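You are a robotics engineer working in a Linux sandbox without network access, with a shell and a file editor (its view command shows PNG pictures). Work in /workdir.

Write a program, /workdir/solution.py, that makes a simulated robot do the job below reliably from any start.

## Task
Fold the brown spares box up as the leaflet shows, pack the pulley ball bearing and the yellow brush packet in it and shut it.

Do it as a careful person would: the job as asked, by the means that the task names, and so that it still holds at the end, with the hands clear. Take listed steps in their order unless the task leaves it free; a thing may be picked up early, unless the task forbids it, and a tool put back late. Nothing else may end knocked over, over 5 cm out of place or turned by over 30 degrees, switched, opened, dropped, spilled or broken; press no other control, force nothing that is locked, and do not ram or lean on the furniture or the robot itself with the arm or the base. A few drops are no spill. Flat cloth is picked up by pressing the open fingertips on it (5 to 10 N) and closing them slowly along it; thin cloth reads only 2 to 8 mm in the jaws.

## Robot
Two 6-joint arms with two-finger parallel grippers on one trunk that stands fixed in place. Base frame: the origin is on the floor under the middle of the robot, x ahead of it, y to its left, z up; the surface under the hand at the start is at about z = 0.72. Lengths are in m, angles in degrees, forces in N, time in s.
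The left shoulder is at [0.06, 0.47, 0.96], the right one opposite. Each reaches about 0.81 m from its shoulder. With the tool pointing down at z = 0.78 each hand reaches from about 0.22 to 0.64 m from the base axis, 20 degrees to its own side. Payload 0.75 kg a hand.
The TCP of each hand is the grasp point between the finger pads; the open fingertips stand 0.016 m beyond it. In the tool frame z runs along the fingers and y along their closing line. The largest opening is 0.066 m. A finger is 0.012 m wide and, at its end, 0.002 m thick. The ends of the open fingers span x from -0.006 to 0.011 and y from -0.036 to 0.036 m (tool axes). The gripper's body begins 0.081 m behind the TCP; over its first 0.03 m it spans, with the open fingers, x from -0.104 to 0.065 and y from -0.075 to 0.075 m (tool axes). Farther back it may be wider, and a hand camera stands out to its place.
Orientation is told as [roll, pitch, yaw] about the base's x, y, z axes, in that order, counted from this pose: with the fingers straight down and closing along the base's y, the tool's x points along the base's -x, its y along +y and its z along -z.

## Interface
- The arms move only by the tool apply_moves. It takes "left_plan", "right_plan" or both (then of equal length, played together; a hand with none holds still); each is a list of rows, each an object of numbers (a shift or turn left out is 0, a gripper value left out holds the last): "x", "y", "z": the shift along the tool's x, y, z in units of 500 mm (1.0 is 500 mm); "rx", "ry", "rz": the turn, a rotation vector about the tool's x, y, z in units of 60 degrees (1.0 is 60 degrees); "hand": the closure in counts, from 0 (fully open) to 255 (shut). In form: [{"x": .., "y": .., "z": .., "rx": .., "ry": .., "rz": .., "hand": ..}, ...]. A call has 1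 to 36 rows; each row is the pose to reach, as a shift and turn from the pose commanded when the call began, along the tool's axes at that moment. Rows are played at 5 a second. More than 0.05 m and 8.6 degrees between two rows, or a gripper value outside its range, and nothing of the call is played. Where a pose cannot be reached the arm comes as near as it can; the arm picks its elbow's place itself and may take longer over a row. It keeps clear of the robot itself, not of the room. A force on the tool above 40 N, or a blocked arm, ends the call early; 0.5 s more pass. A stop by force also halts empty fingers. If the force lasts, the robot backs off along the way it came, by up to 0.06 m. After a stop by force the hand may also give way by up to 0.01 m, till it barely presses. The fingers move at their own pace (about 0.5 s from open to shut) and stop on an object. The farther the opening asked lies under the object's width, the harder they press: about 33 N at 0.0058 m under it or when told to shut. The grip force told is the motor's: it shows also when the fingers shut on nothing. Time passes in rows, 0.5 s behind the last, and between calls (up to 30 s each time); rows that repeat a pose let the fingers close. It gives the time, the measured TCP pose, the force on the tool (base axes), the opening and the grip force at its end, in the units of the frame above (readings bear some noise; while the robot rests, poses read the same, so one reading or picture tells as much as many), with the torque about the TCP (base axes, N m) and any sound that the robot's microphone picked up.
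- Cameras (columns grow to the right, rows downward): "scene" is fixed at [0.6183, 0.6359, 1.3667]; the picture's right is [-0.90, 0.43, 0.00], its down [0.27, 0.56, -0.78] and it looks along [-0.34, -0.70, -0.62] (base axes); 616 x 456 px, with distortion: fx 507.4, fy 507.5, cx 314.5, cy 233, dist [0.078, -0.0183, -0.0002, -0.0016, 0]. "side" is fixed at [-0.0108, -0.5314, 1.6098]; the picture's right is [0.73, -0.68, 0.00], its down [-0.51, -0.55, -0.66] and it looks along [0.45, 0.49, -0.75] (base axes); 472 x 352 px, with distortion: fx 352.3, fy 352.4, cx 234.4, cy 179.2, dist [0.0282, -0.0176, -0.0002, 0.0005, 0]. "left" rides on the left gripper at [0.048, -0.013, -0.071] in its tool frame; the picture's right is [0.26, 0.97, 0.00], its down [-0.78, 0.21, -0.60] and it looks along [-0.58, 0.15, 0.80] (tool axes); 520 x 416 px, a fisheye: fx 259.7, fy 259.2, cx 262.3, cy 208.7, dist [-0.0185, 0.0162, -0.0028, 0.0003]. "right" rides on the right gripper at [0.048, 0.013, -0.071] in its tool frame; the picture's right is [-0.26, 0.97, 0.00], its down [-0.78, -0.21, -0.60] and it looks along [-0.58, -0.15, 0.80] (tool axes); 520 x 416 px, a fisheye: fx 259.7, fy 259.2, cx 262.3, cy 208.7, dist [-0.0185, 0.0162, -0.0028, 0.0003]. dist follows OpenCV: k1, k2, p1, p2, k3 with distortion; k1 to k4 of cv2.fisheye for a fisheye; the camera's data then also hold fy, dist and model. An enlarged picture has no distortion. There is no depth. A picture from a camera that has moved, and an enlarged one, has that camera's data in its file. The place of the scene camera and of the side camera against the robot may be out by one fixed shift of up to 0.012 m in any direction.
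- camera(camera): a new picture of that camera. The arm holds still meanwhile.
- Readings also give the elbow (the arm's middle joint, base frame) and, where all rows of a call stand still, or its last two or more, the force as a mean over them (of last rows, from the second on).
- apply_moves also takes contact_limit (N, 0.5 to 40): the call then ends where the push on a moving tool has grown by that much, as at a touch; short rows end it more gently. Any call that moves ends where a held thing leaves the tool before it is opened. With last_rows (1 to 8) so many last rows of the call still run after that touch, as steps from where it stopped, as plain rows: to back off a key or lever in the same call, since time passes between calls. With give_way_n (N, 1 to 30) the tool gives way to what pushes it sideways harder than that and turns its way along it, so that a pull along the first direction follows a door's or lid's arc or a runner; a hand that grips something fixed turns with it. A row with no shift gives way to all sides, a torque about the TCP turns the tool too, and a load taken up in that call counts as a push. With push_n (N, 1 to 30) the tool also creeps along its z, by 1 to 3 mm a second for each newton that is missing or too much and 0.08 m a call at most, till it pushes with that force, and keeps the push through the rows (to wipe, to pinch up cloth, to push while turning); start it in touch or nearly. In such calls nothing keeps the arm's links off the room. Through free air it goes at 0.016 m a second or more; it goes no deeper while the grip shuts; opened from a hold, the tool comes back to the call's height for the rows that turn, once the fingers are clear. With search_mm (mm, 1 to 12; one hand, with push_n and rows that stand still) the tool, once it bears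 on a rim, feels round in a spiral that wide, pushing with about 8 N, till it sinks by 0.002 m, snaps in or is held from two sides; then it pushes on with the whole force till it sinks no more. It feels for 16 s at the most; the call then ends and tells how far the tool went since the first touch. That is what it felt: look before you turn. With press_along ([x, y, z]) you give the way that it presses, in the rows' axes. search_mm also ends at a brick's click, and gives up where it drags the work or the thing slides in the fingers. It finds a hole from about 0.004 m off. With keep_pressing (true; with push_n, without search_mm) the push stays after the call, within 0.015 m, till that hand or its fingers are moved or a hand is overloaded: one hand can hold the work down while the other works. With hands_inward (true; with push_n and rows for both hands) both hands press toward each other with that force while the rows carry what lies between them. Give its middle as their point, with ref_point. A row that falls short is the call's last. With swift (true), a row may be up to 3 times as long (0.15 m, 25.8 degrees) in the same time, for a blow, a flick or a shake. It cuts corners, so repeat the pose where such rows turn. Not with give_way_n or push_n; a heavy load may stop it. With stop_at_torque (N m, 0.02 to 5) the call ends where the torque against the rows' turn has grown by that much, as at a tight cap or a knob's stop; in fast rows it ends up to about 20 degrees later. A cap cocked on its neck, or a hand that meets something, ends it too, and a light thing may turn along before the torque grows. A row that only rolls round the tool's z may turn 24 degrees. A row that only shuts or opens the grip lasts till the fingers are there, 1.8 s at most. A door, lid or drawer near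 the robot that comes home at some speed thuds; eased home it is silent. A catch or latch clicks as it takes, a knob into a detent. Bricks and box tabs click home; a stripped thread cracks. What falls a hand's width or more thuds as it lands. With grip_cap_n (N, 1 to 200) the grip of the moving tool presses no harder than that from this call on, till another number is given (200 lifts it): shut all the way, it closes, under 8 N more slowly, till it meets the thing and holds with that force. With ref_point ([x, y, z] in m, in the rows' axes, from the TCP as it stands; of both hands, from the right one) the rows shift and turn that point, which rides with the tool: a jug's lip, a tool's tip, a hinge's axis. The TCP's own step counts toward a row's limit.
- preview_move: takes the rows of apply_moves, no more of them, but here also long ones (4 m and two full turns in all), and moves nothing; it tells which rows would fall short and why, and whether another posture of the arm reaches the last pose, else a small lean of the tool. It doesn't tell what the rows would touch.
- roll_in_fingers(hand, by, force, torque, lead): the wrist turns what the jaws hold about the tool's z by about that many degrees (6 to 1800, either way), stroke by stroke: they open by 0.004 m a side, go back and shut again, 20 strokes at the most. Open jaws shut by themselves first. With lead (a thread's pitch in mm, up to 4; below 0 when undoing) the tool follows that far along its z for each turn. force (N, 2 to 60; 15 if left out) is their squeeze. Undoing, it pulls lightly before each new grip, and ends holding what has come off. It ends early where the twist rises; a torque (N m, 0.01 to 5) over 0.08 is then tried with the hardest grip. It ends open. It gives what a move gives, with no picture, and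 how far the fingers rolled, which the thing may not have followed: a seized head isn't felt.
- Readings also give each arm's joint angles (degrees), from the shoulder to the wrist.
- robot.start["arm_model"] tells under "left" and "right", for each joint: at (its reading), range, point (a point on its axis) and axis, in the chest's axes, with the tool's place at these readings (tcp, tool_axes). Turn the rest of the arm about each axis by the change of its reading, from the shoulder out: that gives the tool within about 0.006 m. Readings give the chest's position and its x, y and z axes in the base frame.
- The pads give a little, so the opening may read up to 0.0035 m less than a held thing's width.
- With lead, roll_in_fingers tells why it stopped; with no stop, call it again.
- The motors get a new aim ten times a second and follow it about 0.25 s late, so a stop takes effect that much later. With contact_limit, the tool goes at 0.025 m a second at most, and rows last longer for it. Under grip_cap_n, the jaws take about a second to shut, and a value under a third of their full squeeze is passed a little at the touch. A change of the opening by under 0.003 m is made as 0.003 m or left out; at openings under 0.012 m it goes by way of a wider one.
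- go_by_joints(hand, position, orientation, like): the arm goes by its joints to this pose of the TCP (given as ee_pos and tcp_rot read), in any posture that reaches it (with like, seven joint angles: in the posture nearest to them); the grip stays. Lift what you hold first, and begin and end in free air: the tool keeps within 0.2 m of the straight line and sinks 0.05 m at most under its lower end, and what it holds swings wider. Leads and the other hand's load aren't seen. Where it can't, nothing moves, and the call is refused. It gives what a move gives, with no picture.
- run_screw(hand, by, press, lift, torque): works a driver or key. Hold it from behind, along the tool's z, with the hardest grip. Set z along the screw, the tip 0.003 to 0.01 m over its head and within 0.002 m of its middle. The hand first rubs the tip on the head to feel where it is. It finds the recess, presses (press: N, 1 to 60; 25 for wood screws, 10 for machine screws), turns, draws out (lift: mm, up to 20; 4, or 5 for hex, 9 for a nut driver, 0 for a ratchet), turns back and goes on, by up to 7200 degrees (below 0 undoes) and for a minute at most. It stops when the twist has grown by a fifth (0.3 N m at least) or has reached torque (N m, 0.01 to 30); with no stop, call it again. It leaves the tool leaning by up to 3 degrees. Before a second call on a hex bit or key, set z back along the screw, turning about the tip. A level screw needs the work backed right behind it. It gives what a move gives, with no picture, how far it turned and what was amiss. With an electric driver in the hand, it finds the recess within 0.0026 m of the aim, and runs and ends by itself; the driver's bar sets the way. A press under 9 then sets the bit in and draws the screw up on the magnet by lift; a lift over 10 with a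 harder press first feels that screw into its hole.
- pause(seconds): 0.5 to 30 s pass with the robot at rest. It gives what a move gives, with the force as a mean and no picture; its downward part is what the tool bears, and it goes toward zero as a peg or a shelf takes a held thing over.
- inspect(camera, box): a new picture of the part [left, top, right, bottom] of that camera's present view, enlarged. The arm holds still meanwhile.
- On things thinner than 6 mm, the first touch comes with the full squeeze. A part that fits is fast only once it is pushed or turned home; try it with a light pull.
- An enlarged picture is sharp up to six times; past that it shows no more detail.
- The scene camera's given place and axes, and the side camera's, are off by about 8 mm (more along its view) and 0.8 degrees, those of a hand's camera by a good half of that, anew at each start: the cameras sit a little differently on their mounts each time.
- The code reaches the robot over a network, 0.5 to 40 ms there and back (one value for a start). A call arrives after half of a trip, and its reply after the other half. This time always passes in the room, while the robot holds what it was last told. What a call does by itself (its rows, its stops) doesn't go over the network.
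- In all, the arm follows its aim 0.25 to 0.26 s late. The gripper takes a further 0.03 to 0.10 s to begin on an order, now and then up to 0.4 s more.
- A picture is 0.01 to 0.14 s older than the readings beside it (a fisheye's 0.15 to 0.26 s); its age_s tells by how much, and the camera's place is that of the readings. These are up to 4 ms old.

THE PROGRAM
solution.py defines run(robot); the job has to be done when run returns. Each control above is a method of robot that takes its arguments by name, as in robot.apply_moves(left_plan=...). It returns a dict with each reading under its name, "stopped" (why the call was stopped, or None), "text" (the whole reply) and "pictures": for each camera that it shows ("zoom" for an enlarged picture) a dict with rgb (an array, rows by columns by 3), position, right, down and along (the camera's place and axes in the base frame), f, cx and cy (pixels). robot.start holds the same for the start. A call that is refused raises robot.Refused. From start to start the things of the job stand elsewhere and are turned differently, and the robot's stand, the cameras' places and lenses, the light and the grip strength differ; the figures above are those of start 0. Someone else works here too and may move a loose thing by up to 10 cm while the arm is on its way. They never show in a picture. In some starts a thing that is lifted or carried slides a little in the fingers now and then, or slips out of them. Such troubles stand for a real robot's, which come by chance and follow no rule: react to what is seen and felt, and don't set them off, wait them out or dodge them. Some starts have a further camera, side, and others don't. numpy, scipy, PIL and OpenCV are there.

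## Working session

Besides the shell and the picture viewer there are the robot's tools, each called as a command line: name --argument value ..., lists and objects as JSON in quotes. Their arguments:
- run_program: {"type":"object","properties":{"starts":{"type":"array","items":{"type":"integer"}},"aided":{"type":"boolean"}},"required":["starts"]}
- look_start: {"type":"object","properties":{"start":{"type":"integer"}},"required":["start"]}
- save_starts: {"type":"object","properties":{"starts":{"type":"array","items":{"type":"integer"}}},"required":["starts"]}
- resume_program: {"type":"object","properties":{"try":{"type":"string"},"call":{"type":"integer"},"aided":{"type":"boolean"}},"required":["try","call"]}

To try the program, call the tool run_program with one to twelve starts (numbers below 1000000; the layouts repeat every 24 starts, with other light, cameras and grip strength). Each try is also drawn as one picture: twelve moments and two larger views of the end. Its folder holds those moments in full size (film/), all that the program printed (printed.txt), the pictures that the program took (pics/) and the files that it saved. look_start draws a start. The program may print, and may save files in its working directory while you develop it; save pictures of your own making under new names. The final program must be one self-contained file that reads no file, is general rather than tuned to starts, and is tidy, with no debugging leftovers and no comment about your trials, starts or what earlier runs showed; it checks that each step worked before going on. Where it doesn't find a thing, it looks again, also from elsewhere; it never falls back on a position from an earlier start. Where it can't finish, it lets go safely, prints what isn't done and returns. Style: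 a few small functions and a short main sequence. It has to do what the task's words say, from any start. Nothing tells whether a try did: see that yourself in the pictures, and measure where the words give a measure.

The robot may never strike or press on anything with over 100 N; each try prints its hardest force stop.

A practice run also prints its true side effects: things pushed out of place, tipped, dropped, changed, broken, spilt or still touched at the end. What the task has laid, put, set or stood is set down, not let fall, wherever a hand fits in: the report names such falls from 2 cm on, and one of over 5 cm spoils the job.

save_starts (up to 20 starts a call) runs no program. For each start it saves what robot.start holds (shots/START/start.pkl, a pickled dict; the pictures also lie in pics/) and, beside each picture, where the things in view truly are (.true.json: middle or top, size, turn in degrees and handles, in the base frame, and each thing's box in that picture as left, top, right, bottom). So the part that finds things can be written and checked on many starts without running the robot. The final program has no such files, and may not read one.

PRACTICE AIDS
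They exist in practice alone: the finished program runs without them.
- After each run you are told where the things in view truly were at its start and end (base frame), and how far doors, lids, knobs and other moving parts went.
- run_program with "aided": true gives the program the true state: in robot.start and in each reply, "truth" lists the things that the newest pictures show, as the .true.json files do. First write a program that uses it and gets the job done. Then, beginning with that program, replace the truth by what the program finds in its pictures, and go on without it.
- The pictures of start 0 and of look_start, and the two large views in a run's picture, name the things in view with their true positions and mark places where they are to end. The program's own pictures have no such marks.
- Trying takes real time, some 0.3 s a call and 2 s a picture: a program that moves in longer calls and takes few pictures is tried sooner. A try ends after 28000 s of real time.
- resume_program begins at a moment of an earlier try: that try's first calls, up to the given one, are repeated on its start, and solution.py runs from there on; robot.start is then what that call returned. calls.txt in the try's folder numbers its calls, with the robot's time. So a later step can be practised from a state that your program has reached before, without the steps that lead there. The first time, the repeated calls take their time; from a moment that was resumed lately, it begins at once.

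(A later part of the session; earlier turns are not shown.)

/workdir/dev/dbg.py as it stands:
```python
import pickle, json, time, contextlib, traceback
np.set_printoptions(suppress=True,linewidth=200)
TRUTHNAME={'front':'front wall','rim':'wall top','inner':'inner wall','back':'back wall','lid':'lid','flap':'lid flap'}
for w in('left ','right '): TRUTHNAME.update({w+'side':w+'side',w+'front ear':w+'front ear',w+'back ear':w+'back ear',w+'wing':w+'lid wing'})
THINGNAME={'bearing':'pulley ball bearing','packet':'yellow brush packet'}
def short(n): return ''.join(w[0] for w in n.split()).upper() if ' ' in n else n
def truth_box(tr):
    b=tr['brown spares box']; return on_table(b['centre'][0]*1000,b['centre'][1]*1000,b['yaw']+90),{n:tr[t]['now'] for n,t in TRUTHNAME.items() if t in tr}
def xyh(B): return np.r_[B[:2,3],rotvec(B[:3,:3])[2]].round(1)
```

```bash
cd /workdir && ls && wc -l src/*.py && cat build.sh
```

```text
build.sh
dev
mont.py
old
pics
runs
shots
show.sh
solution.py
src
start0
  106 src/a_geom.py
  237 src/b_arm.py
   87 src/c_blank.py
  272 src/d_vision.py
  123 src/e_job.py
  255 src/f_card.py
  134 src/g_lid.py
   72 src/h_things.py
   82 src/i_main.py
 1368 total
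#!/bin/bash
# build.sh final | build.sh LAST [RUN STEP [exp.py]]
cd /workdir; cat src/*.py > solution.py
[ "$1" = final ] && exit
{ echo; echo "LAST=$1"; [ -n "$2" ] && echo "RESUME=('$2',$3)" || echo "RESUME=None"; cat dev/dbg.py dev/harness.py $4; } >> solution.py
```

```bash
cd /workdir && cat src/a_geom.py src/b_arm.py src/c_blank.py
```

```text
"""Fold the spares box as the leaflet shows, pack the bearing and the packet, shut the lid.

Lengths are in mm, angles in degrees, forces in N; poses are 4x4 matrices.
The box frame has its origin on the table under the middle of the floor panel,
x towards the lid and y to the left.
"""
import re
from collections import namedtuple
from itertools import product

import cv2
import numpy as np
from scipy.ndimage import (binary_opening, distance_transform_edt, gaussian_filter1d, label, map_coordinates,
                           maximum_filter1d)
from scipy.optimize import least_squares
from scipy.spatial.transform import Rotation

X, Y, Z = np.eye(3)
DOWN = np.diag([-1.0, 1.0, -1.0])
TABLE = 720.0


class Trouble(Exception):
    """A step did not go as planned."""


# ---------------------------------------------------------------- geometry

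def unit(v):
    return np.asarray(v, float) / np.linalg.norm(v)


def rot(axis, angle=1.0):
    return cv2.Rodrigues(np.asarray(axis, float) * np.radians(angle))[0]


def rotvec(R):
    return np.degrees(Rotation.from_matrix(R).as_rotvec())


def pose(position=(0, 0, 0), R=np.eye(3)):
    T = np.eye(4)
    T[:3, :3], T[:3, 3] = R, position
    return T


def inv(T):
    return pose(-T[:3, :3].T @ T[:3, 3], T[:3, :3].T)


def apply(T, points):
    return np.asarray(points, float) @ T[:3, :3].T + T[:3, 3]


def about(point, axis, angle):
    R = rot(axis, angle)
    return pose(point - R @ point, R)


def nudged(T, d):
    """T shifted by d[:3] and turned about its own origin by the rotation vector d[3:]."""
    return pose(T[:3, 3] + d[:3], rot(d[3:]) @ T[:3, :3])


def gap(A, B):
    """The nudge that takes A to B."""
    return np.r_[B[:3, 3] - A[:3, 3], rotvec(B[:3, :3] @ A[:3, :3].T)]


def between(A, B, count):
    return [nudged(A, gap(A, B) * share) for share in np.linspace(0, 1, count)]


def up(T, height):
    return nudged(T, np.r_[0, 0, height, 0, 0, 0])


def apart(A, B):
    """The distance between two poses, seen from above."""
    return np.linalg.norm((A - B)[:2, 3])


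def heading(T):
    return np.degrees(np.arctan2(T[1, 0], T[0, 0]))


def on_table(x, y, turn=0):
    return pose([x, y, TABLE], rot(Z, turn))


def from_axes(position_m, axes):
    U, _, V = np.linalg.svd(np.array(axes).T)
    return pose(1000 * np.array(position_m), U @ V)


def leaning(towards, tilt, spin=0):
    """Tool orientation with the hand leaning by tilt towards a heading.

    With spin 0 or 180 the jaws close along that heading, with 90 or -90 across it."""
    return rot(Z, towards) @ rot(Y, tilt) @ rot(Z, spin - 90) @ DOWN


def arc(radius, angle):
    return radius * np.cos(np.radians(angle)), radius * np.sin(np.radians(angle))


# ---------------------------------------------------------------- arms

JOINTS = [0, 1, 3, 4, 5, 6]                           # the third reading is a dummy
STIFFNESS = np.array([45, 265, 227, 50, 90, 10.0])    # N m / rad
FRICTION = np.array([0.15, 0.82, 0.44, 0.15, 0.22, 0.18])  # lag of a moving joint, degrees
SAG = np.array([0, 2.3, 1.85, 0, 0, 0]) / 1000        # degrees per mm of lever to the wrist
SINK = np.array([0, 0.55, 0.05, 0, 0, 0])             # how far the joints sink after a stop
WIDE = 66.0
FINGERTIP = np.array([2.0, 0, 16])
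HAND_CORNERS = np.array([(x, y, z) for xs, ys, zs in (((-22, 22), (-75, 75), (-111, -81)),
                                                      ((-122, 65), (-25, 25), (-150, -90)))
                         for x in xs for y in ys for z in zs])
PLATFORM = 190, 835                                   # front and top of the robot's own deck
NO_FORCE = np.zeros(3)
PARK = np.array([25, -5, 110, 0, 75, 0.0])


class Arm:
    """One arm: its kinematics, its calibration and what it was last told."""

    def __init__(self, start, name):
        model = start["arm_model"][name]
        chest = from_axes(start["chest position"], start["chest axes"])
        self.name, self.side = name, 1 if name == "left" else -1
        self.zero = np.array(model["at"])[JOINTS]
        self.limits = np.array(model["range"])[JOINTS].T
        self.points = apply(chest, 1000 * np.array(model["point"])[JOINTS])
        self.axes = [chest[:3, :3] @ unit(model["axis"][j]) for j in JOINTS]
        self.tool = chest @ from_axes(model["tcp"], model["tool_axes"])
        self.offset = np.zeros(6)      # true joint angles less their readings
        self.mount = np.eye(4)         # true camera pose in the frame of the reported one
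        self.unsure = True             # of the pose that the motors hold
        self.read(start)
        self.camera = inv(self.reported) @ camera_pose(start["pictures"][name])
        self.reset(self.reported)

    def chain(self, q):
        """Tool pose, and point and axis of each joint, at the angles q."""
        T, points, axes = np.eye(4), [], []
        for point, axis, turn in zip(self.points, self.axes, q - self.zero):
            points.append(apply(T, point))
            axes.append(T[:3, :3] @ axis)
            T = T @ about(point, axis, turn)
        return T @ self.tool, np.array(points), np.array(axes)

    def forward(self, q):
        return self.chain(np.asarray(q, float))[0]

    def eye(self, readings):
        """The true pose of the hand's camera."""
        return self.forward(readings + self.offset) @ self.camera @ self.mount

    def solve(self, T, q):
        """Joint angles for the pose T, found from the guess q, and the miss in mm."""
        weight = np.array([1, 1, 1, 3.5, 3.5, 3.5])
        for _ in range(50):
            F, points, axes = self.chain(q)
            miss = gap(F, T) * weight
            if np.linalg.norm(miss) < 0.02:
                break
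            J = np.c_[np.radians(np.cross(axes, F[:3, 3] - points)), axes] * weight
            step = np.linalg.solve(J @ J.T + 0.003 * np.eye(6), J @ miss)
            q = np.clip(q + step * min(1, 20 / np.abs(step).max()), *self.limits)
        return q, np.linalg.norm(miss)

    def posture(self, T):
        """The least twisted joint angles that reach T, or None."""
        found = [self.solve(T, np.array([50.0, 35, 85, roll, pitch, spin]))
                 for roll, pitch in ((0, 45), (80, 45), (-80, 45), (0, -45)) for spin in (-90, 90)]
        found = [q for q, miss in found if miss < 0.5]
        return min(found, key=lambda q: 1.3 * abs(q[3]) + 0.3 * abs(q[5]) + 60 * (q[4] < 0), default=None)

    def ease(self, poses, room):
        """The least margin, in about degrees, that the arm keeps on its way through the poses.

        room is a map of the distance to whatever stands on the table."""
        q, margins = self.posture(poses[0]), []
        for T in poses if q is not None else ():
            q, miss = self.solve(T, q)
            x, _, z = (corners := apply(T, HAND_CORNERS)).T
            deck = np.maximum(x - PLATFORM[0], z - PLATFORM[1]).min()
            clear = (read_map(room, corners) + 0.2 * (z - TABLE)).min()
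            margins += [*(q - self.limits[0]), *(self.limits[1] - q), abs(q[4]) - 10, (q[2] - 40) / 2,
                        deck / 2, clear / 3, 50 - 50 * miss]
        return min(margins, default=-999)

    def read(self, reply):
        R = Rotation.from_euler("xyz", reply[self.name + "_tcp_rot"], degrees=True).as_matrix()
        self.reported = pose(1000 * np.array(reply[self.name + "_ee_pos"]), R @ DOWN)
        self.angles = np.array(reply[self.name + "_joint angles"])[JOINTS]
        self.opening = 1000 * reply[self.name + "_opening"]

    @property
    def pose(self):
        """Where the tool truly is."""
        return self.forward(self.angles + self.offset)

    def reset(self, sent):
        """Start planning afresh from the readings; sent is the pose that the motors hold."""
        self.sent, self.goal_q, self.goal = sent, self.angles + self.offset, self.pose
        self.drift, self.force, self.jaws = np.zeros(6), NO_FORCE, self.opening

    def command(self, q, force):
        """The pose to send so that the soft joints come to q while the fingertips exert force."""
        self.drift = np.clip(self.drift + (q - self.goal_q) / 0.12, -1, 1)
        self.goal_q, self.force = q, force
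        self.goal, points, axes = self.chain(q)
        torque = np.cross(axes, apply(self.goal, FINGERTIP) - points) @ force / 1000
        sag = SAG * (np.cross(axes, points[4] - points) @ -Z)
        give = np.degrees(torque / STIFFNESS) + FRICTION * self.drift - sag
        return self.forward(q - self.offset + give)

    def line(self, targets, force=NO_FORCE, step=20, turn=6, least=1):
        """Commands for straight moves through the targets, with the force ramped over the first."""
        commands = []
        for target in np.reshape(targets, (-1, 4, 4)):
            begin, force_before = self.goal, self.force
            d = gap(begin, target)
            n = int(max(least, np.ceil(np.linalg.norm(d[:3]) / step), np.ceil(np.linalg.norm(d[3:]) / turn)))
            for share in np.arange(1, n + 1) / n:
                q, miss = self.solve(nudged(begin, d * share), self.goal_q)
                if miss > 4:
                    raise Trouble(f"the {self.name} arm cannot reach {target[:3, 3].round()}")
                commands.append(self.command(q, force_before + (force - force_before) * share))
        return commands

    def raised(self, q, height):
        """Joint angles like q, but with the tool at least at a height above the table."""
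        T = self.forward(q)
        return self.solve(up(T, max(0, TABLE + height - T[2, 3])), q)[0]

    def swing(self, q):
        """Commands for a move through free air, straight in the joints."""
        begin, share = self.goal_q, np.linspace(0, 1, 9)
        path = [self.forward(begin + (q - begin) * s) for s in share]
        steps = np.array([gap(a, b) for a, b in zip(path, path[1:])]).reshape(-1, 2, 3)
        n = int(0.99 + max(8 * (np.linalg.norm(steps, axis=2) / [30, 6.5]).max(), np.abs(q - begin).max() / 10))
        return [self.command(begin + (q - begin) * (i + 1) / n, NO_FORCE) for i in range(n)]


def short_steps(begin, poses):
    """The poses, with more put in between wherever one row could not make the step."""
    rows = []
    for a, b in zip([begin, *poses], poses):
        d = gap(a, b)
        rows += between(a, b, 2 + int(max(np.linalg.norm(d[:3]) / 45, np.linalg.norm(d[3:]) / 8.3)))[1:]
    return rows


class Hands:
    """The two arms and the calls that move them."""

    def __init__(self, robot):
        self.robot, self.clicks = robot, 0
        self.left, self.right = self.arms = Arm(robot.start, "left"), Arm(robot.start, "right")

    def other(self, arm):
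        return self.left if arm is self.right else self.right

    def wait(self, seconds):
        if seconds:
            self.take(self.robot.pause(seconds=seconds))

    def take(self, reply):
        self.clicks += (reply.get("heard") or "").count("click")
        for arm in self.arms:
            arm.read(reply)
        return reply

    def jump(self, arm, q):
        """Go to the joint angles q with the robot's own planner; this also fixes the commanded pose."""
        T = arm.forward(q - arm.offset)
        rpy = Rotation.from_matrix(T[:3, :3] @ DOWN).as_euler("xyz", degrees=True)
        self.take(self.robot.go_by_joints(hand=arm.name, position=(T[:3, 3] / 1000).tolist(),
                                          orientation=rpy.tolist(), like=np.insert(q, 2, 0).tolist()))
        arm.reset(T)
        arm.unsure = False

    def play(self, commands, carrying=False, **options):
        """Play lists of commanded poses, given per arm, together."""
        while any(commands.values()):
            commands = {arm: short_steps(arm.sent, poses or [arm.sent]) for arm, poses in commands.items()}
            count, plans = min(36, max(map(len, commands.values()))), {}
            for arm, poses in commands.items():
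                poses += poses[-1:] * (count - len(poses))
                steps = [gap(np.eye(4), inv(arm.sent) @ T) / [500, 500, 500, 60, 60, 60] for T in poses[:count]]
                closure = float(np.clip(255 * (1 - arm.jaws / WIDE), 0, 255))
                plans[arm.name + "_plan"] = [dict(zip(("x", "y", "z", "rx", "ry", "rz"), s.tolist()), hand=closure)
                                             for s in steps]
                arm.sent = poses[count - 1]
            stopped = self.take(self.robot.apply_moves(**plans, **options))["stopped"]
            if stopped:
                count = int(re.search(r"row (\d+)|$", stopped)[1] or count) - 1
                for arm in self.arms:
                    commands.setdefault(arm, [arm.sent] * (count + 1))
                    arm.sent, arm.unsure = arm.forward(arm.angles - SINK), True
                if carrying or "left the tool" not in stopped:     # card may give way between the jaws
                    for arm in self.arms:
                        arm.reset(arm.sent)
                    raise Trouble(stopped)
            commands = {arm: poses[count:] for arm, poses in commands.items()}

    def move(self, arm, targets, force=NO_FORCE, carrying=False, **pace):
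        self.play({arm: arm.line(targets, force, **pace)}, carrying)

    def grip(self, arm, opening, cap=200):
        arm.jaws = opening
        self.play({arm: [arm.sent] * 4}, grip_cap_n=cap)

    def picture(self, arm):
        """A picture from the hand's camera, with the joint readings that go with it."""
        self.wait(0.5)
        picture = self.robot.camera(camera=arm.name)["pictures"][arm.name]
        readings = arm.solve(camera_pose(picture) @ inv(arm.camera), arm.angles)[0]
        return dict(without_fingers(picture, arm), arm=arm, readings=readings)

    def back_off(self):
        """Stop pushing, let go and draw both hands back from whatever they touch."""
        for arm in self.arms:
            arm.reset(arm.sent)
        for wider, back, lift in ((0, 0, 0), (20, 0, 0), (0, 25, 10), (0, 0, 40)):
            commands = {}
            for arm in self.arms:
                arm.jaws = min(WIDE, arm.jaws + wider * (arm.jaws > 0.6))
                q = arm.solve(up(arm.goal @ pose(-back * Z), lift), arm.goal_q)[0]
                commands[arm] = arm.swing(q) + 2 * [arm.command(q, NO_FORCE)]
            try:
                self.play(commands)
            except (Trouble, self.robot.Refused) as trouble:
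                print("While backing off:", trouble)


def fingertip_at(point, R, finger=0, opening=0):
    """Tool pose that puts a fingertip at point; finger is +1 or -1 for one jaw, 0 for the middle."""
    return pose(point - R @ (FINGERTIP + finger * opening / 2 * Y), R)


# ---------------------------------------------------------------- the blank

HALF = 1.5   # half the card's thickness, and the height of the creases


def panel_table():
    """name: (parent, a point on the crease, crease axis, convex outline when flat)."""
    def across(u0, v0, u1, v1):
        return [(u0, v0), (u0, -v0), (u1, -v1), (u1, v1)]

    panels = {
        "floor": (None, (0, 0), X, across(-61.5, 81.5, 61.5, 81.5)),
        "front": ("floor", (-61.5, 0), Y, across(-100.6, 82.9, -61.5, 82.9)),
        "rim": ("front", (-100.6, 0), Y, across(-107.4, 79, -100.6, 79)),
        "inner": ("rim", (-107.4, 0), Y, across(-144, 75.8, -107.4, 78.6)),
        "back": ("floor", (61.5, 0), -Y, across(61.5, 81.5, 100.6, 81.5)),
        "lid": ("back", (100.6, 0), -Y, across(100.6, 78.2, 213.5, 78.2)),
        "flap": ("lid", (213.5, 0), -Y, across(213.5, 72.7, 244.5, 60.8))}
    for s, side in ((1, "left "), (-1, "right ")):
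        for name, parent, (u, v), axis, outline in (
                ("side", "floor", (0, 81.5), s * X, [(-58.5, 120.6), (-58.5, 81.5), (58.5, 81.5), (58.5, 120.6)]),
                ("front ear", side + "side", (-58.2, 0), Y,
                 [(-108.2, 108.4), (-108.2, 84.8), (-58.2, 84.8), (-58.2, 118.7), (-88.1, 118.7)]),
                ("back ear", side + "side", (58.2, 0), -Y,
                 [(58.2, 119), (58.2, 85.3), (104.2, 85.3), (104.2, 109), (84.3, 119)]),
                ("wing", "lid", (0, 77), s * X, [(106.6, 77), (207, 77), (194.9, 108.6), (140.8, 108.6),
                                                 (128.7, 102.3), (118.7, 95.7), (111.8, 89.4), (107.8, 83.5)]),
                ("tab", "inner", (0, 0), Y, [(-146.8, 60.3), (-146.8, 29.5), (-144, 27.5), (-144, 62.1)])):
            panels[side + name] = (parent, (u, s * v), axis, [(a, s * b) for a, b in outline[::s]])
    return panels


PANELS = panel_table()
CORNERS = np.array([[(u, v, HALF) for u, v in (outline + outline[-1:] * 4)[:8]] for *_, outline in PANELS.values()])


def panel_frames(angles):
    """Pose of every panel in the box frame, for crease angles given by name."""
    frames = {None: np.eye(4)}
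    for name, (parent, point, axis, _) in PANELS.items():
        angle = angles.get(name, 0)
        frames[name] = frames[parent] @ about(np.array([*point, HALF]), axis, angle) if angle else frames[parent]
    return np.array([frames[name] for name in PANELS])


def outlines():
    """Points along the outlines (panel, place, direction, outward normal) and each panel's half planes."""
    samples, planes = [], []
    for index, (_, _, _, outline) in enumerate(PANELS.values()):
        corners = np.array(outline)
        edges = np.roll(corners, -1, 0) - corners
        lengths = np.linalg.norm(edges, axis=1)
        along = edges / lengths[:, None]
        outward = np.c_[along[:, 1], -along[:, 0]]
        planes.append((outward, (outward * corners).sum(1)))
        for corner, edge, count, a, o in zip(corners, edges, (lengths / 5).astype(int), along, outward):
            samples += [[index, *(corner + edge * (k + 0.5) / count), HALF, *a, 0, *o, 0] for k in range(count)]
    samples = np.array(samples)
    return samples[:, 0].astype(int), samples[:, 1:4], samples[:, 4:7], samples[:, 7:], planes


OWNER, SPOTS, ALONG, OUTWARD, PLANES = outlines()


def placed(frames, points):
    return np.einsum("nij,nj->ni", frames[:, :3, :3], points) + frames[:, :3, 3]


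def blank_shape(box, angles):
    """The corners of every panel."""
    frames = box @ panel_frames(angles)
    return np.einsum("nij,nkj->nki", frames[:, :3, :3], CORNERS) + frames[:, None, :3, 3]


def first_hit(frames, eye, points, grow=0.0):
    """The share of the way from eye to each point at which the ray first meets card (inf if never)."""
    share = np.full(len(points), np.inf)
    for frame, (normals, limits) in zip(frames, PLANES):
        local = inv(frame)
        origin = apply(local, eye)
        rays = apply(local, points) - origin
        t = (HALF + np.sign(origin[2] - HALF) * HALF - origin[2]) / (rays[:, 2] + 1e-9)
        inside = ((origin[:2] + t[:, None] * rays[:, :2]) @ normals.T <= limits + grow).all(1)
        share = np.where(inside & (t > 0), np.minimum(share, t), share)
    return share
```

```bash
cd /workdir && cat src/f_card.py
```

```text
# ---------------------------------------------------------------- handling the card

# crease: (u, v, outward heading); width: from there to the free edge; hold: (u, v, lean) of the other hand;
# bend: how far it is bent so that it springs back to rest; dwell: seconds for the crease to set
Fold = namedtuple("Fold", "worker spin lean crease width hold bend dwell rest")
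FOLDS = {"left side": Fold("left", 0, 40, (0, 81.5, 90), 39.1, (0, 0, 40), 142, 8, 87),
         "right side": Fold("right", 180, 40, (0, -81.5, -90), 39.1, (0, 0, 40), 142, 8, 87),
         "front": Fold("right", 180, 40, (-61.5, 0, 180), 82.5, (10, 0, 40), 105, 3, 39),
         "flap": Fold("left", 0, 25, (213.5, 5, 0), 31, (124, -25, 28), 100, 0, 49),
         "left wing": Fold("left", 0, 25, (168, 77, 90), 31.6, (160, -20, 32), 154, 8, 97),
         "right wing": Fold("right", 0, 25, (168, -77, -90), 31.6, (160, 40, 30), 154, 8, 97)}
WALL = 39.1
LID = 112.9
EAR_BEND = 150


def pressing_pose(box, point, towards, lean):
    """Shut fingertips on flat card at a point of the box, the hand leaning towards a heading."""
    height = 2.5 + 7 * np.sin(np.radians(lean))
    return fingertip_at(apply(box, [*point, height]), leaning(towards, lean, 90))


def press(hands, poses, force):
    hands.play({arm: arm.line(up(T, 8)) + arm.line(T, step=3) + arm.line(T, -force * Z, least=3)
                for arm, T in poses.items()})


def let_go(hands, *arms):
    hands.play({arm: arm.line(T := arm.goal, least=2) + arm.line(up(T, 6), step=3) + arm.line(up(T, 50))
                for arm in arms})


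def pinch(hands, arm, grasp):
    """Go down over upright card and shut the fingers on it."""
    hands.move(arm, grasp, step=10)
    hands.grip(arm, 0)
    check_pinch(arm)


def check_pinch(arm):
    if not 0.6 < arm.opening < 6:
        raise Trouble(f"the {arm.name} hand has no hold of the card")


class Stroke:
    """One fingertip moving in the upright plane across a crease: x outwards from the crease, z up."""

    def __init__(self, hands, arm, frame, spin, lean, opening, outer=True):
        self.hands, self.arm, self.frame, self.lean, self.opening = hands, arm, frame, lean, opening
        self.R, self.finger = leaning(0, lean, spin), 1 if (spin == 0) == outer else -1

    def at(self, x, z):
        return self.frame @ fingertip_at(np.array([x, 0, z]), self.R, self.finger, self.opening)

    def tip(self):
        return apply(inv(self.frame) @ self.arm.pose, FINGERTIP + self.finger * self.opening / 2 * Y)[::2]

    def line(self, x, z, fx=0, fz=0, **pace):
        return self.arm.line(self.at(x, z), self.frame[:3, :3] @ [fx, 0, fz], **pace)

    def go(self, *steps, **pace):
        """Each step is (x, z) or (x, z, force along x, force along z); a pressing other hand braces against it."""
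        holder = self.hands.other(self.arm)
        commands = {self.arm: [], holder: []}
        for step in steps:
            commands[self.arm] += (rows := self.line(*step, **pace))
            brace = holder.force[2] * Z - self.arm.force * (0.5, 0.5, 0) * (holder.force[2] < 0)
            commands[holder] += holder.line(holder.goal, brace, least=len(rows))
        self.hands.play(commands)

    def rub_up(self, width, radius, end):
        """Press on the cut edge of card that lies on the table and take it up along an arc to the angle end.

        Its crease then keeps enough of a bend for a finger to get under it."""
        self.go((width + 5, 10))
        self.go((width + 4, 0), (width + 4, 0, 0, -4), step=3, least=2)
        table = self.tip()[1]
        self.go((width, table, -8, -3), least=5)
        pivot, lift = self.tip() - (radius, 0), 0
        for angle in np.arange(6, end + 10, 6.2):
            aim = np.add(arc(radius, angle), (pivot[0], table))
            push = min(8 / np.cos(np.radians(angle)), 10 if angle < 45 else 8.5)
            self.go((*aim, *np.add(arc(-push, angle), arc(lift, angle + 90))), least=3)
            x, z = self.tip() - pivot
            if np.hypot(x, z) < radius - 5 or np.degrees(np.arctan2(z, x)) > end:
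                break
            lift += np.clip((0.7 if angle < 45 else 0.15) * np.dot(aim - self.tip(), arc(1, angle + 90)), -2, 2)
        here = self.tip()
        self.go(here + (0, 1), here + arc(10, angle) + (0, 2), (width + 12, here[1] + 8), least=2)

    def push_over(self, width, radius, end, dwell):
        """From behind a panel's raised edge, bend it to the angle end and keep it there while the crease sets."""
        def behind(angle):
            reach = np.interp(angle, (10, 45), (width, radius))
            x, z = np.subtract(arc(reach, angle), arc(9, max(90 - self.lean, angle))) + arc(HALF, angle - 90)
            return x, max(z + HALF, 6 if angle < 90 else 0)

        angles = np.linspace(800 / width, end, int(end * width / 250))
        self.go((width + 3, 6), step=5)
        self.go(*[(*behind(a), *np.add(arc(min(4, 180 / radius), a + 90), arc(-3 * (a < 55), a))) for a in angles])
        self.hands.wait(dwell)
        self.go(*[behind(a) for a in angles[::-2] if a > 30], (width + 10, 25), (width + 20, 70))


def edge_height(job, name):
    """How high the free edge of a panel stands; the front wall ends in the inner wall."""
    return blank_shape(np.eye(4), job.angles)[list(PANELS).index(name.replace("front", "inner")), :, 2].max()


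def fold_panel(job, name):
    """Hold the blank down with one hand; with the other, lift a flat panel's edge or bend a lifted panel over."""
    hands, fold, angle = job.hands, FOLDS[name], job.angles.get(name, 0)
    worker = getattr(hands, fold.worker)
    holder = hands.other(worker)
    frame = job.box @ pose([*fold.crease[:2], 0], rot(Z, fold.crease[2]))
    flat = edge_height(job, name) < 8 + fold.width / 15
    stroke = Stroke(hands, worker, frame, fold.spin, *((15, 40) if flat else (fold.lean, 50)))
    held = pressing_pose(job.box, fold.hold[:2], heading(frame) + 180, fold.hold[2])
    job.arrive({holder: up(held, 55), worker: stroke.at(fold.width + 20, 60)}, (0, stroke.opening))
    press(hands, {holder: held}, 20)
    if flat:
        stroke.rub_up(fold.width, *((fold.width - WALL, 54) if name == "front" else (fold.width, 38)))
    else:
        fell_short = name in job.bends and angle > 0.75 * fold.rest
        job.bends[name] = min(168, job.bends[name] + (fold.rest - angle) / 0.6) if fell_short else fold.bend
        stroke.go((fold.width + 12, 22))
        stroke.push_over(fold.width, min(fold.width, 66), job.bends[name], fold.dwell)
    let_go(hands, holder)
    job.angles[name] = 15 if flat else fold.rest


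def fold_ear(job, ear):
    """Pinch an ear of a raised side and turn it about its crease."""
    def on_panel(name, angles):
        return job.box @ panel_frames(angles)[list(PANELS).index(name)]

    hands, (side, (u, _), *_) = job.hands, PANELS[ear]
    worker, holder = (hands.left, hands.right) if u > 0 else (hands.right, hands.left)
    turns, options = np.linspace(job.angles[ear], EAR_BEND, 26), []
    for spin in (0, 180):
        point = np.array([u + 34 * np.sign(u), PANELS[side][1][1], 26])
        grasp = inv(on_panel(side, {side: 90})) @ job.box @ fingertip_at(point, leaning(90, 0, spin))
        options.append((worker, [on_panel(ear, {side: 86, ear: a}) @ grasp for a in turns]))
    path = job.easiest(options)[1]
    held = pressing_pose(job.box, (-85 * np.sign(u), 0), 90 * holder.side, 35)
    job.arrive({holder: up(held, 55), worker: up(path[0], 45)}, (0, 36))
    press(hands, {holder: held}, 12)
    pinch(hands, worker, path[0])
    hands.move(worker, path, turn=7.5)
    check_pinch(worker)
    hands.wait(10)
    hands.move(worker, [T for T, a in zip(path, turns) if a > 85][::-1], turn=7.5)
    hands.grip(worker, 24)
    let_go(hands, worker, holder)
    job.angles[ear] = 89


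def crease_rim(hands, frame, front, bend):
    """Pinch the inner wall and the rim together and bend them over, so that the rim's crease will give first."""
    def holding(front, slope, depth=1.5):
        x, z = np.add(arc(WALL, front), arc(depth, slope))
        return frame @ fingertip_at(np.array([x, 0, z + HALF]), leaning(0, 90 - slope, 180))

    hands.move(hands.right, holding(front, front + 0.9 * bend, 60))
    pinch(hands, hands.right, holding(front, front + 0.9 * bend))
    hands.move(hands.right, [holding(*pair) for pair in ((28, 75), (20, 104), (20, 104), (38, 80))], turn=4, least=4)
    check_pinch(hands.right)
    hands.grip(hands.right, 60)
    hands.move(hands.right, holding(38, 80, 60), step=10)


def roll_wall(job, _):
    """Roll the inner wall over the ears, squeeze it home and rock it till its tabs click in.

    One finger leads the inner wall round while the other backs the front wall."""
    hands, worker, holder = job.hands, job.hands.right, job.hands.left
    frame, clicks = job.box @ pose([-61.5, 0, 0], rot(Z, 180)), job.hands.clicks
    front, bend = job.angles["front"], job.angles["rim"] + job.angles["inner"]

    def leading(lean, opening):
        return Stroke(hands, worker, frame, 180, lean, opening, outer=False)

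    held = pressing_pose(job.box, (45, 0), heading(job.box), 40)
    job.arrive({holder: up(held, 55), worker: leading(15, 40).at(70, 105)}, (0, 40))
    press(hands, {holder: held}, 15)
    if bend < 45:
        crease_rim(hands, frame, front, bend)
    for lean, worker.jaws, *step in (
            (15, 60, 78, 90), (15, 60, 78, 36), (28, 60, 50, 46, -1, 0), (40, 60, 18, 60, -2, 0),
            (46, 60, -6, 65, -2, 0), (46, 55, -20, 60, -1, -2), (36, 47, -28, 52, -1, -3), (24, 43, -30, 42, 0, -4),
            (10, 36, -28, 33, 0, -4), (0, 30, -23, 25, 0, -4), (0, 23, -18, 22, 0, -2)):
        leading(lean, worker.jaws).go(step, step=6, turn=4, least=4)
    squeeze = leading(0, 9)
    for _ in range(4):
        worker.jaws = 15
        squeeze.go((-8, 22), least=5)
        hands.grip(worker, 0)
        if worker.opening < 5:
            raise Trouble("the inner wall has sprung back")
        hands.grip(worker, 0, cap=9)
        squeeze.go((-7.5, 19, 0, -18), (-7.5, 11, 0, -18), (-7.5, 11), least=4)
        hands.grip(worker, 0)
        squeezing, foot = worker.goal, apply(frame, [-4, 0, 11])
        for rock in (8, -6):
            if hands.clicks < clicks + 2:
                hands.move(worker, [about(foot, frame[:3, 1], rock) @ squeezing, squeezing], turn=2)
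        if hands.clicks >= clicks + 2:
            break
    job.locked = hands.clicks > clicks or job.locked and worker.opening < 11.5
    hands.grip(worker, 30)
    let_go(hands, worker, holder)
    job.angles.update(front=89, rim=80, inner=99)


def slide_blank(job, goal):
    """Slide the flat blank under the fingertips of both hands."""
    hands, turn = job.hands, np.clip(gap(job.box, goal)[5], -85, 85)
    goal = on_table(*goal[:2, 3], heading(job.box) + turn)
    across = np.array(arc(103, 90 - heading(job.box) - turn / 2))
    paths = {arm: [pressing_pose(B, (20, 0) + arm.side * across, 90 * arm.side, 25) for B in between(job.box, goal, 30)]
             for arm in hands.arms}
    job.arrive({arm: up(path[0], 40) for arm, path in paths.items()}, (0, 0))
    press(hands, {arm: path[0] for arm, path in paths.items()}, 8)
    hands.play({arm: [row for a, b in zip(path, path[1:]) for row in arm.line(b, 5 * unit(gap(a, b)[:3]) - 8 * Z)]
                for arm, path in paths.items()})
    let_go(hands, *hands.arms)
    job.box = goal


def shift_box(job, goal):
    """Slide the box by one of its raised sides."""
    hands, options = job.hands, []
    for side, v in (("left side", 82), ("right side", -82)):
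        for lean in (0, 18, -18) if job.angles.get(side, 0) > 70 else ():
            for spin in (90, -90):
                grasp = fingertip_at(np.array([1.7 * lean, v, 22]), leaning(0, lean, spin))
                options += [(arm, [B @ grasp for B in between(job.box, goal, 5)]) for arm in hands.arms]
    arm, path = job.easiest(options)
    job.arrive({arm: up(path[0], 45)}, [36])
    pinch(hands, arm, path[0])
    hands.move(arm, path, step=10, turn=4)
    hands.grip(arm, 30)
    let_go(hands, arm)
    job.box = goal


def bring_box(job, place):
    for _ in range(3):
        if apart(job.box, place) < 18 and abs(gap(job.box, place)[5]) < 7:
            return
        has_side = max(job.angles.get(side, 0) for side in ("left side", "right side")) > 70
        (shift_box if has_side else slide_blank)(job, place)
        job.look()
```

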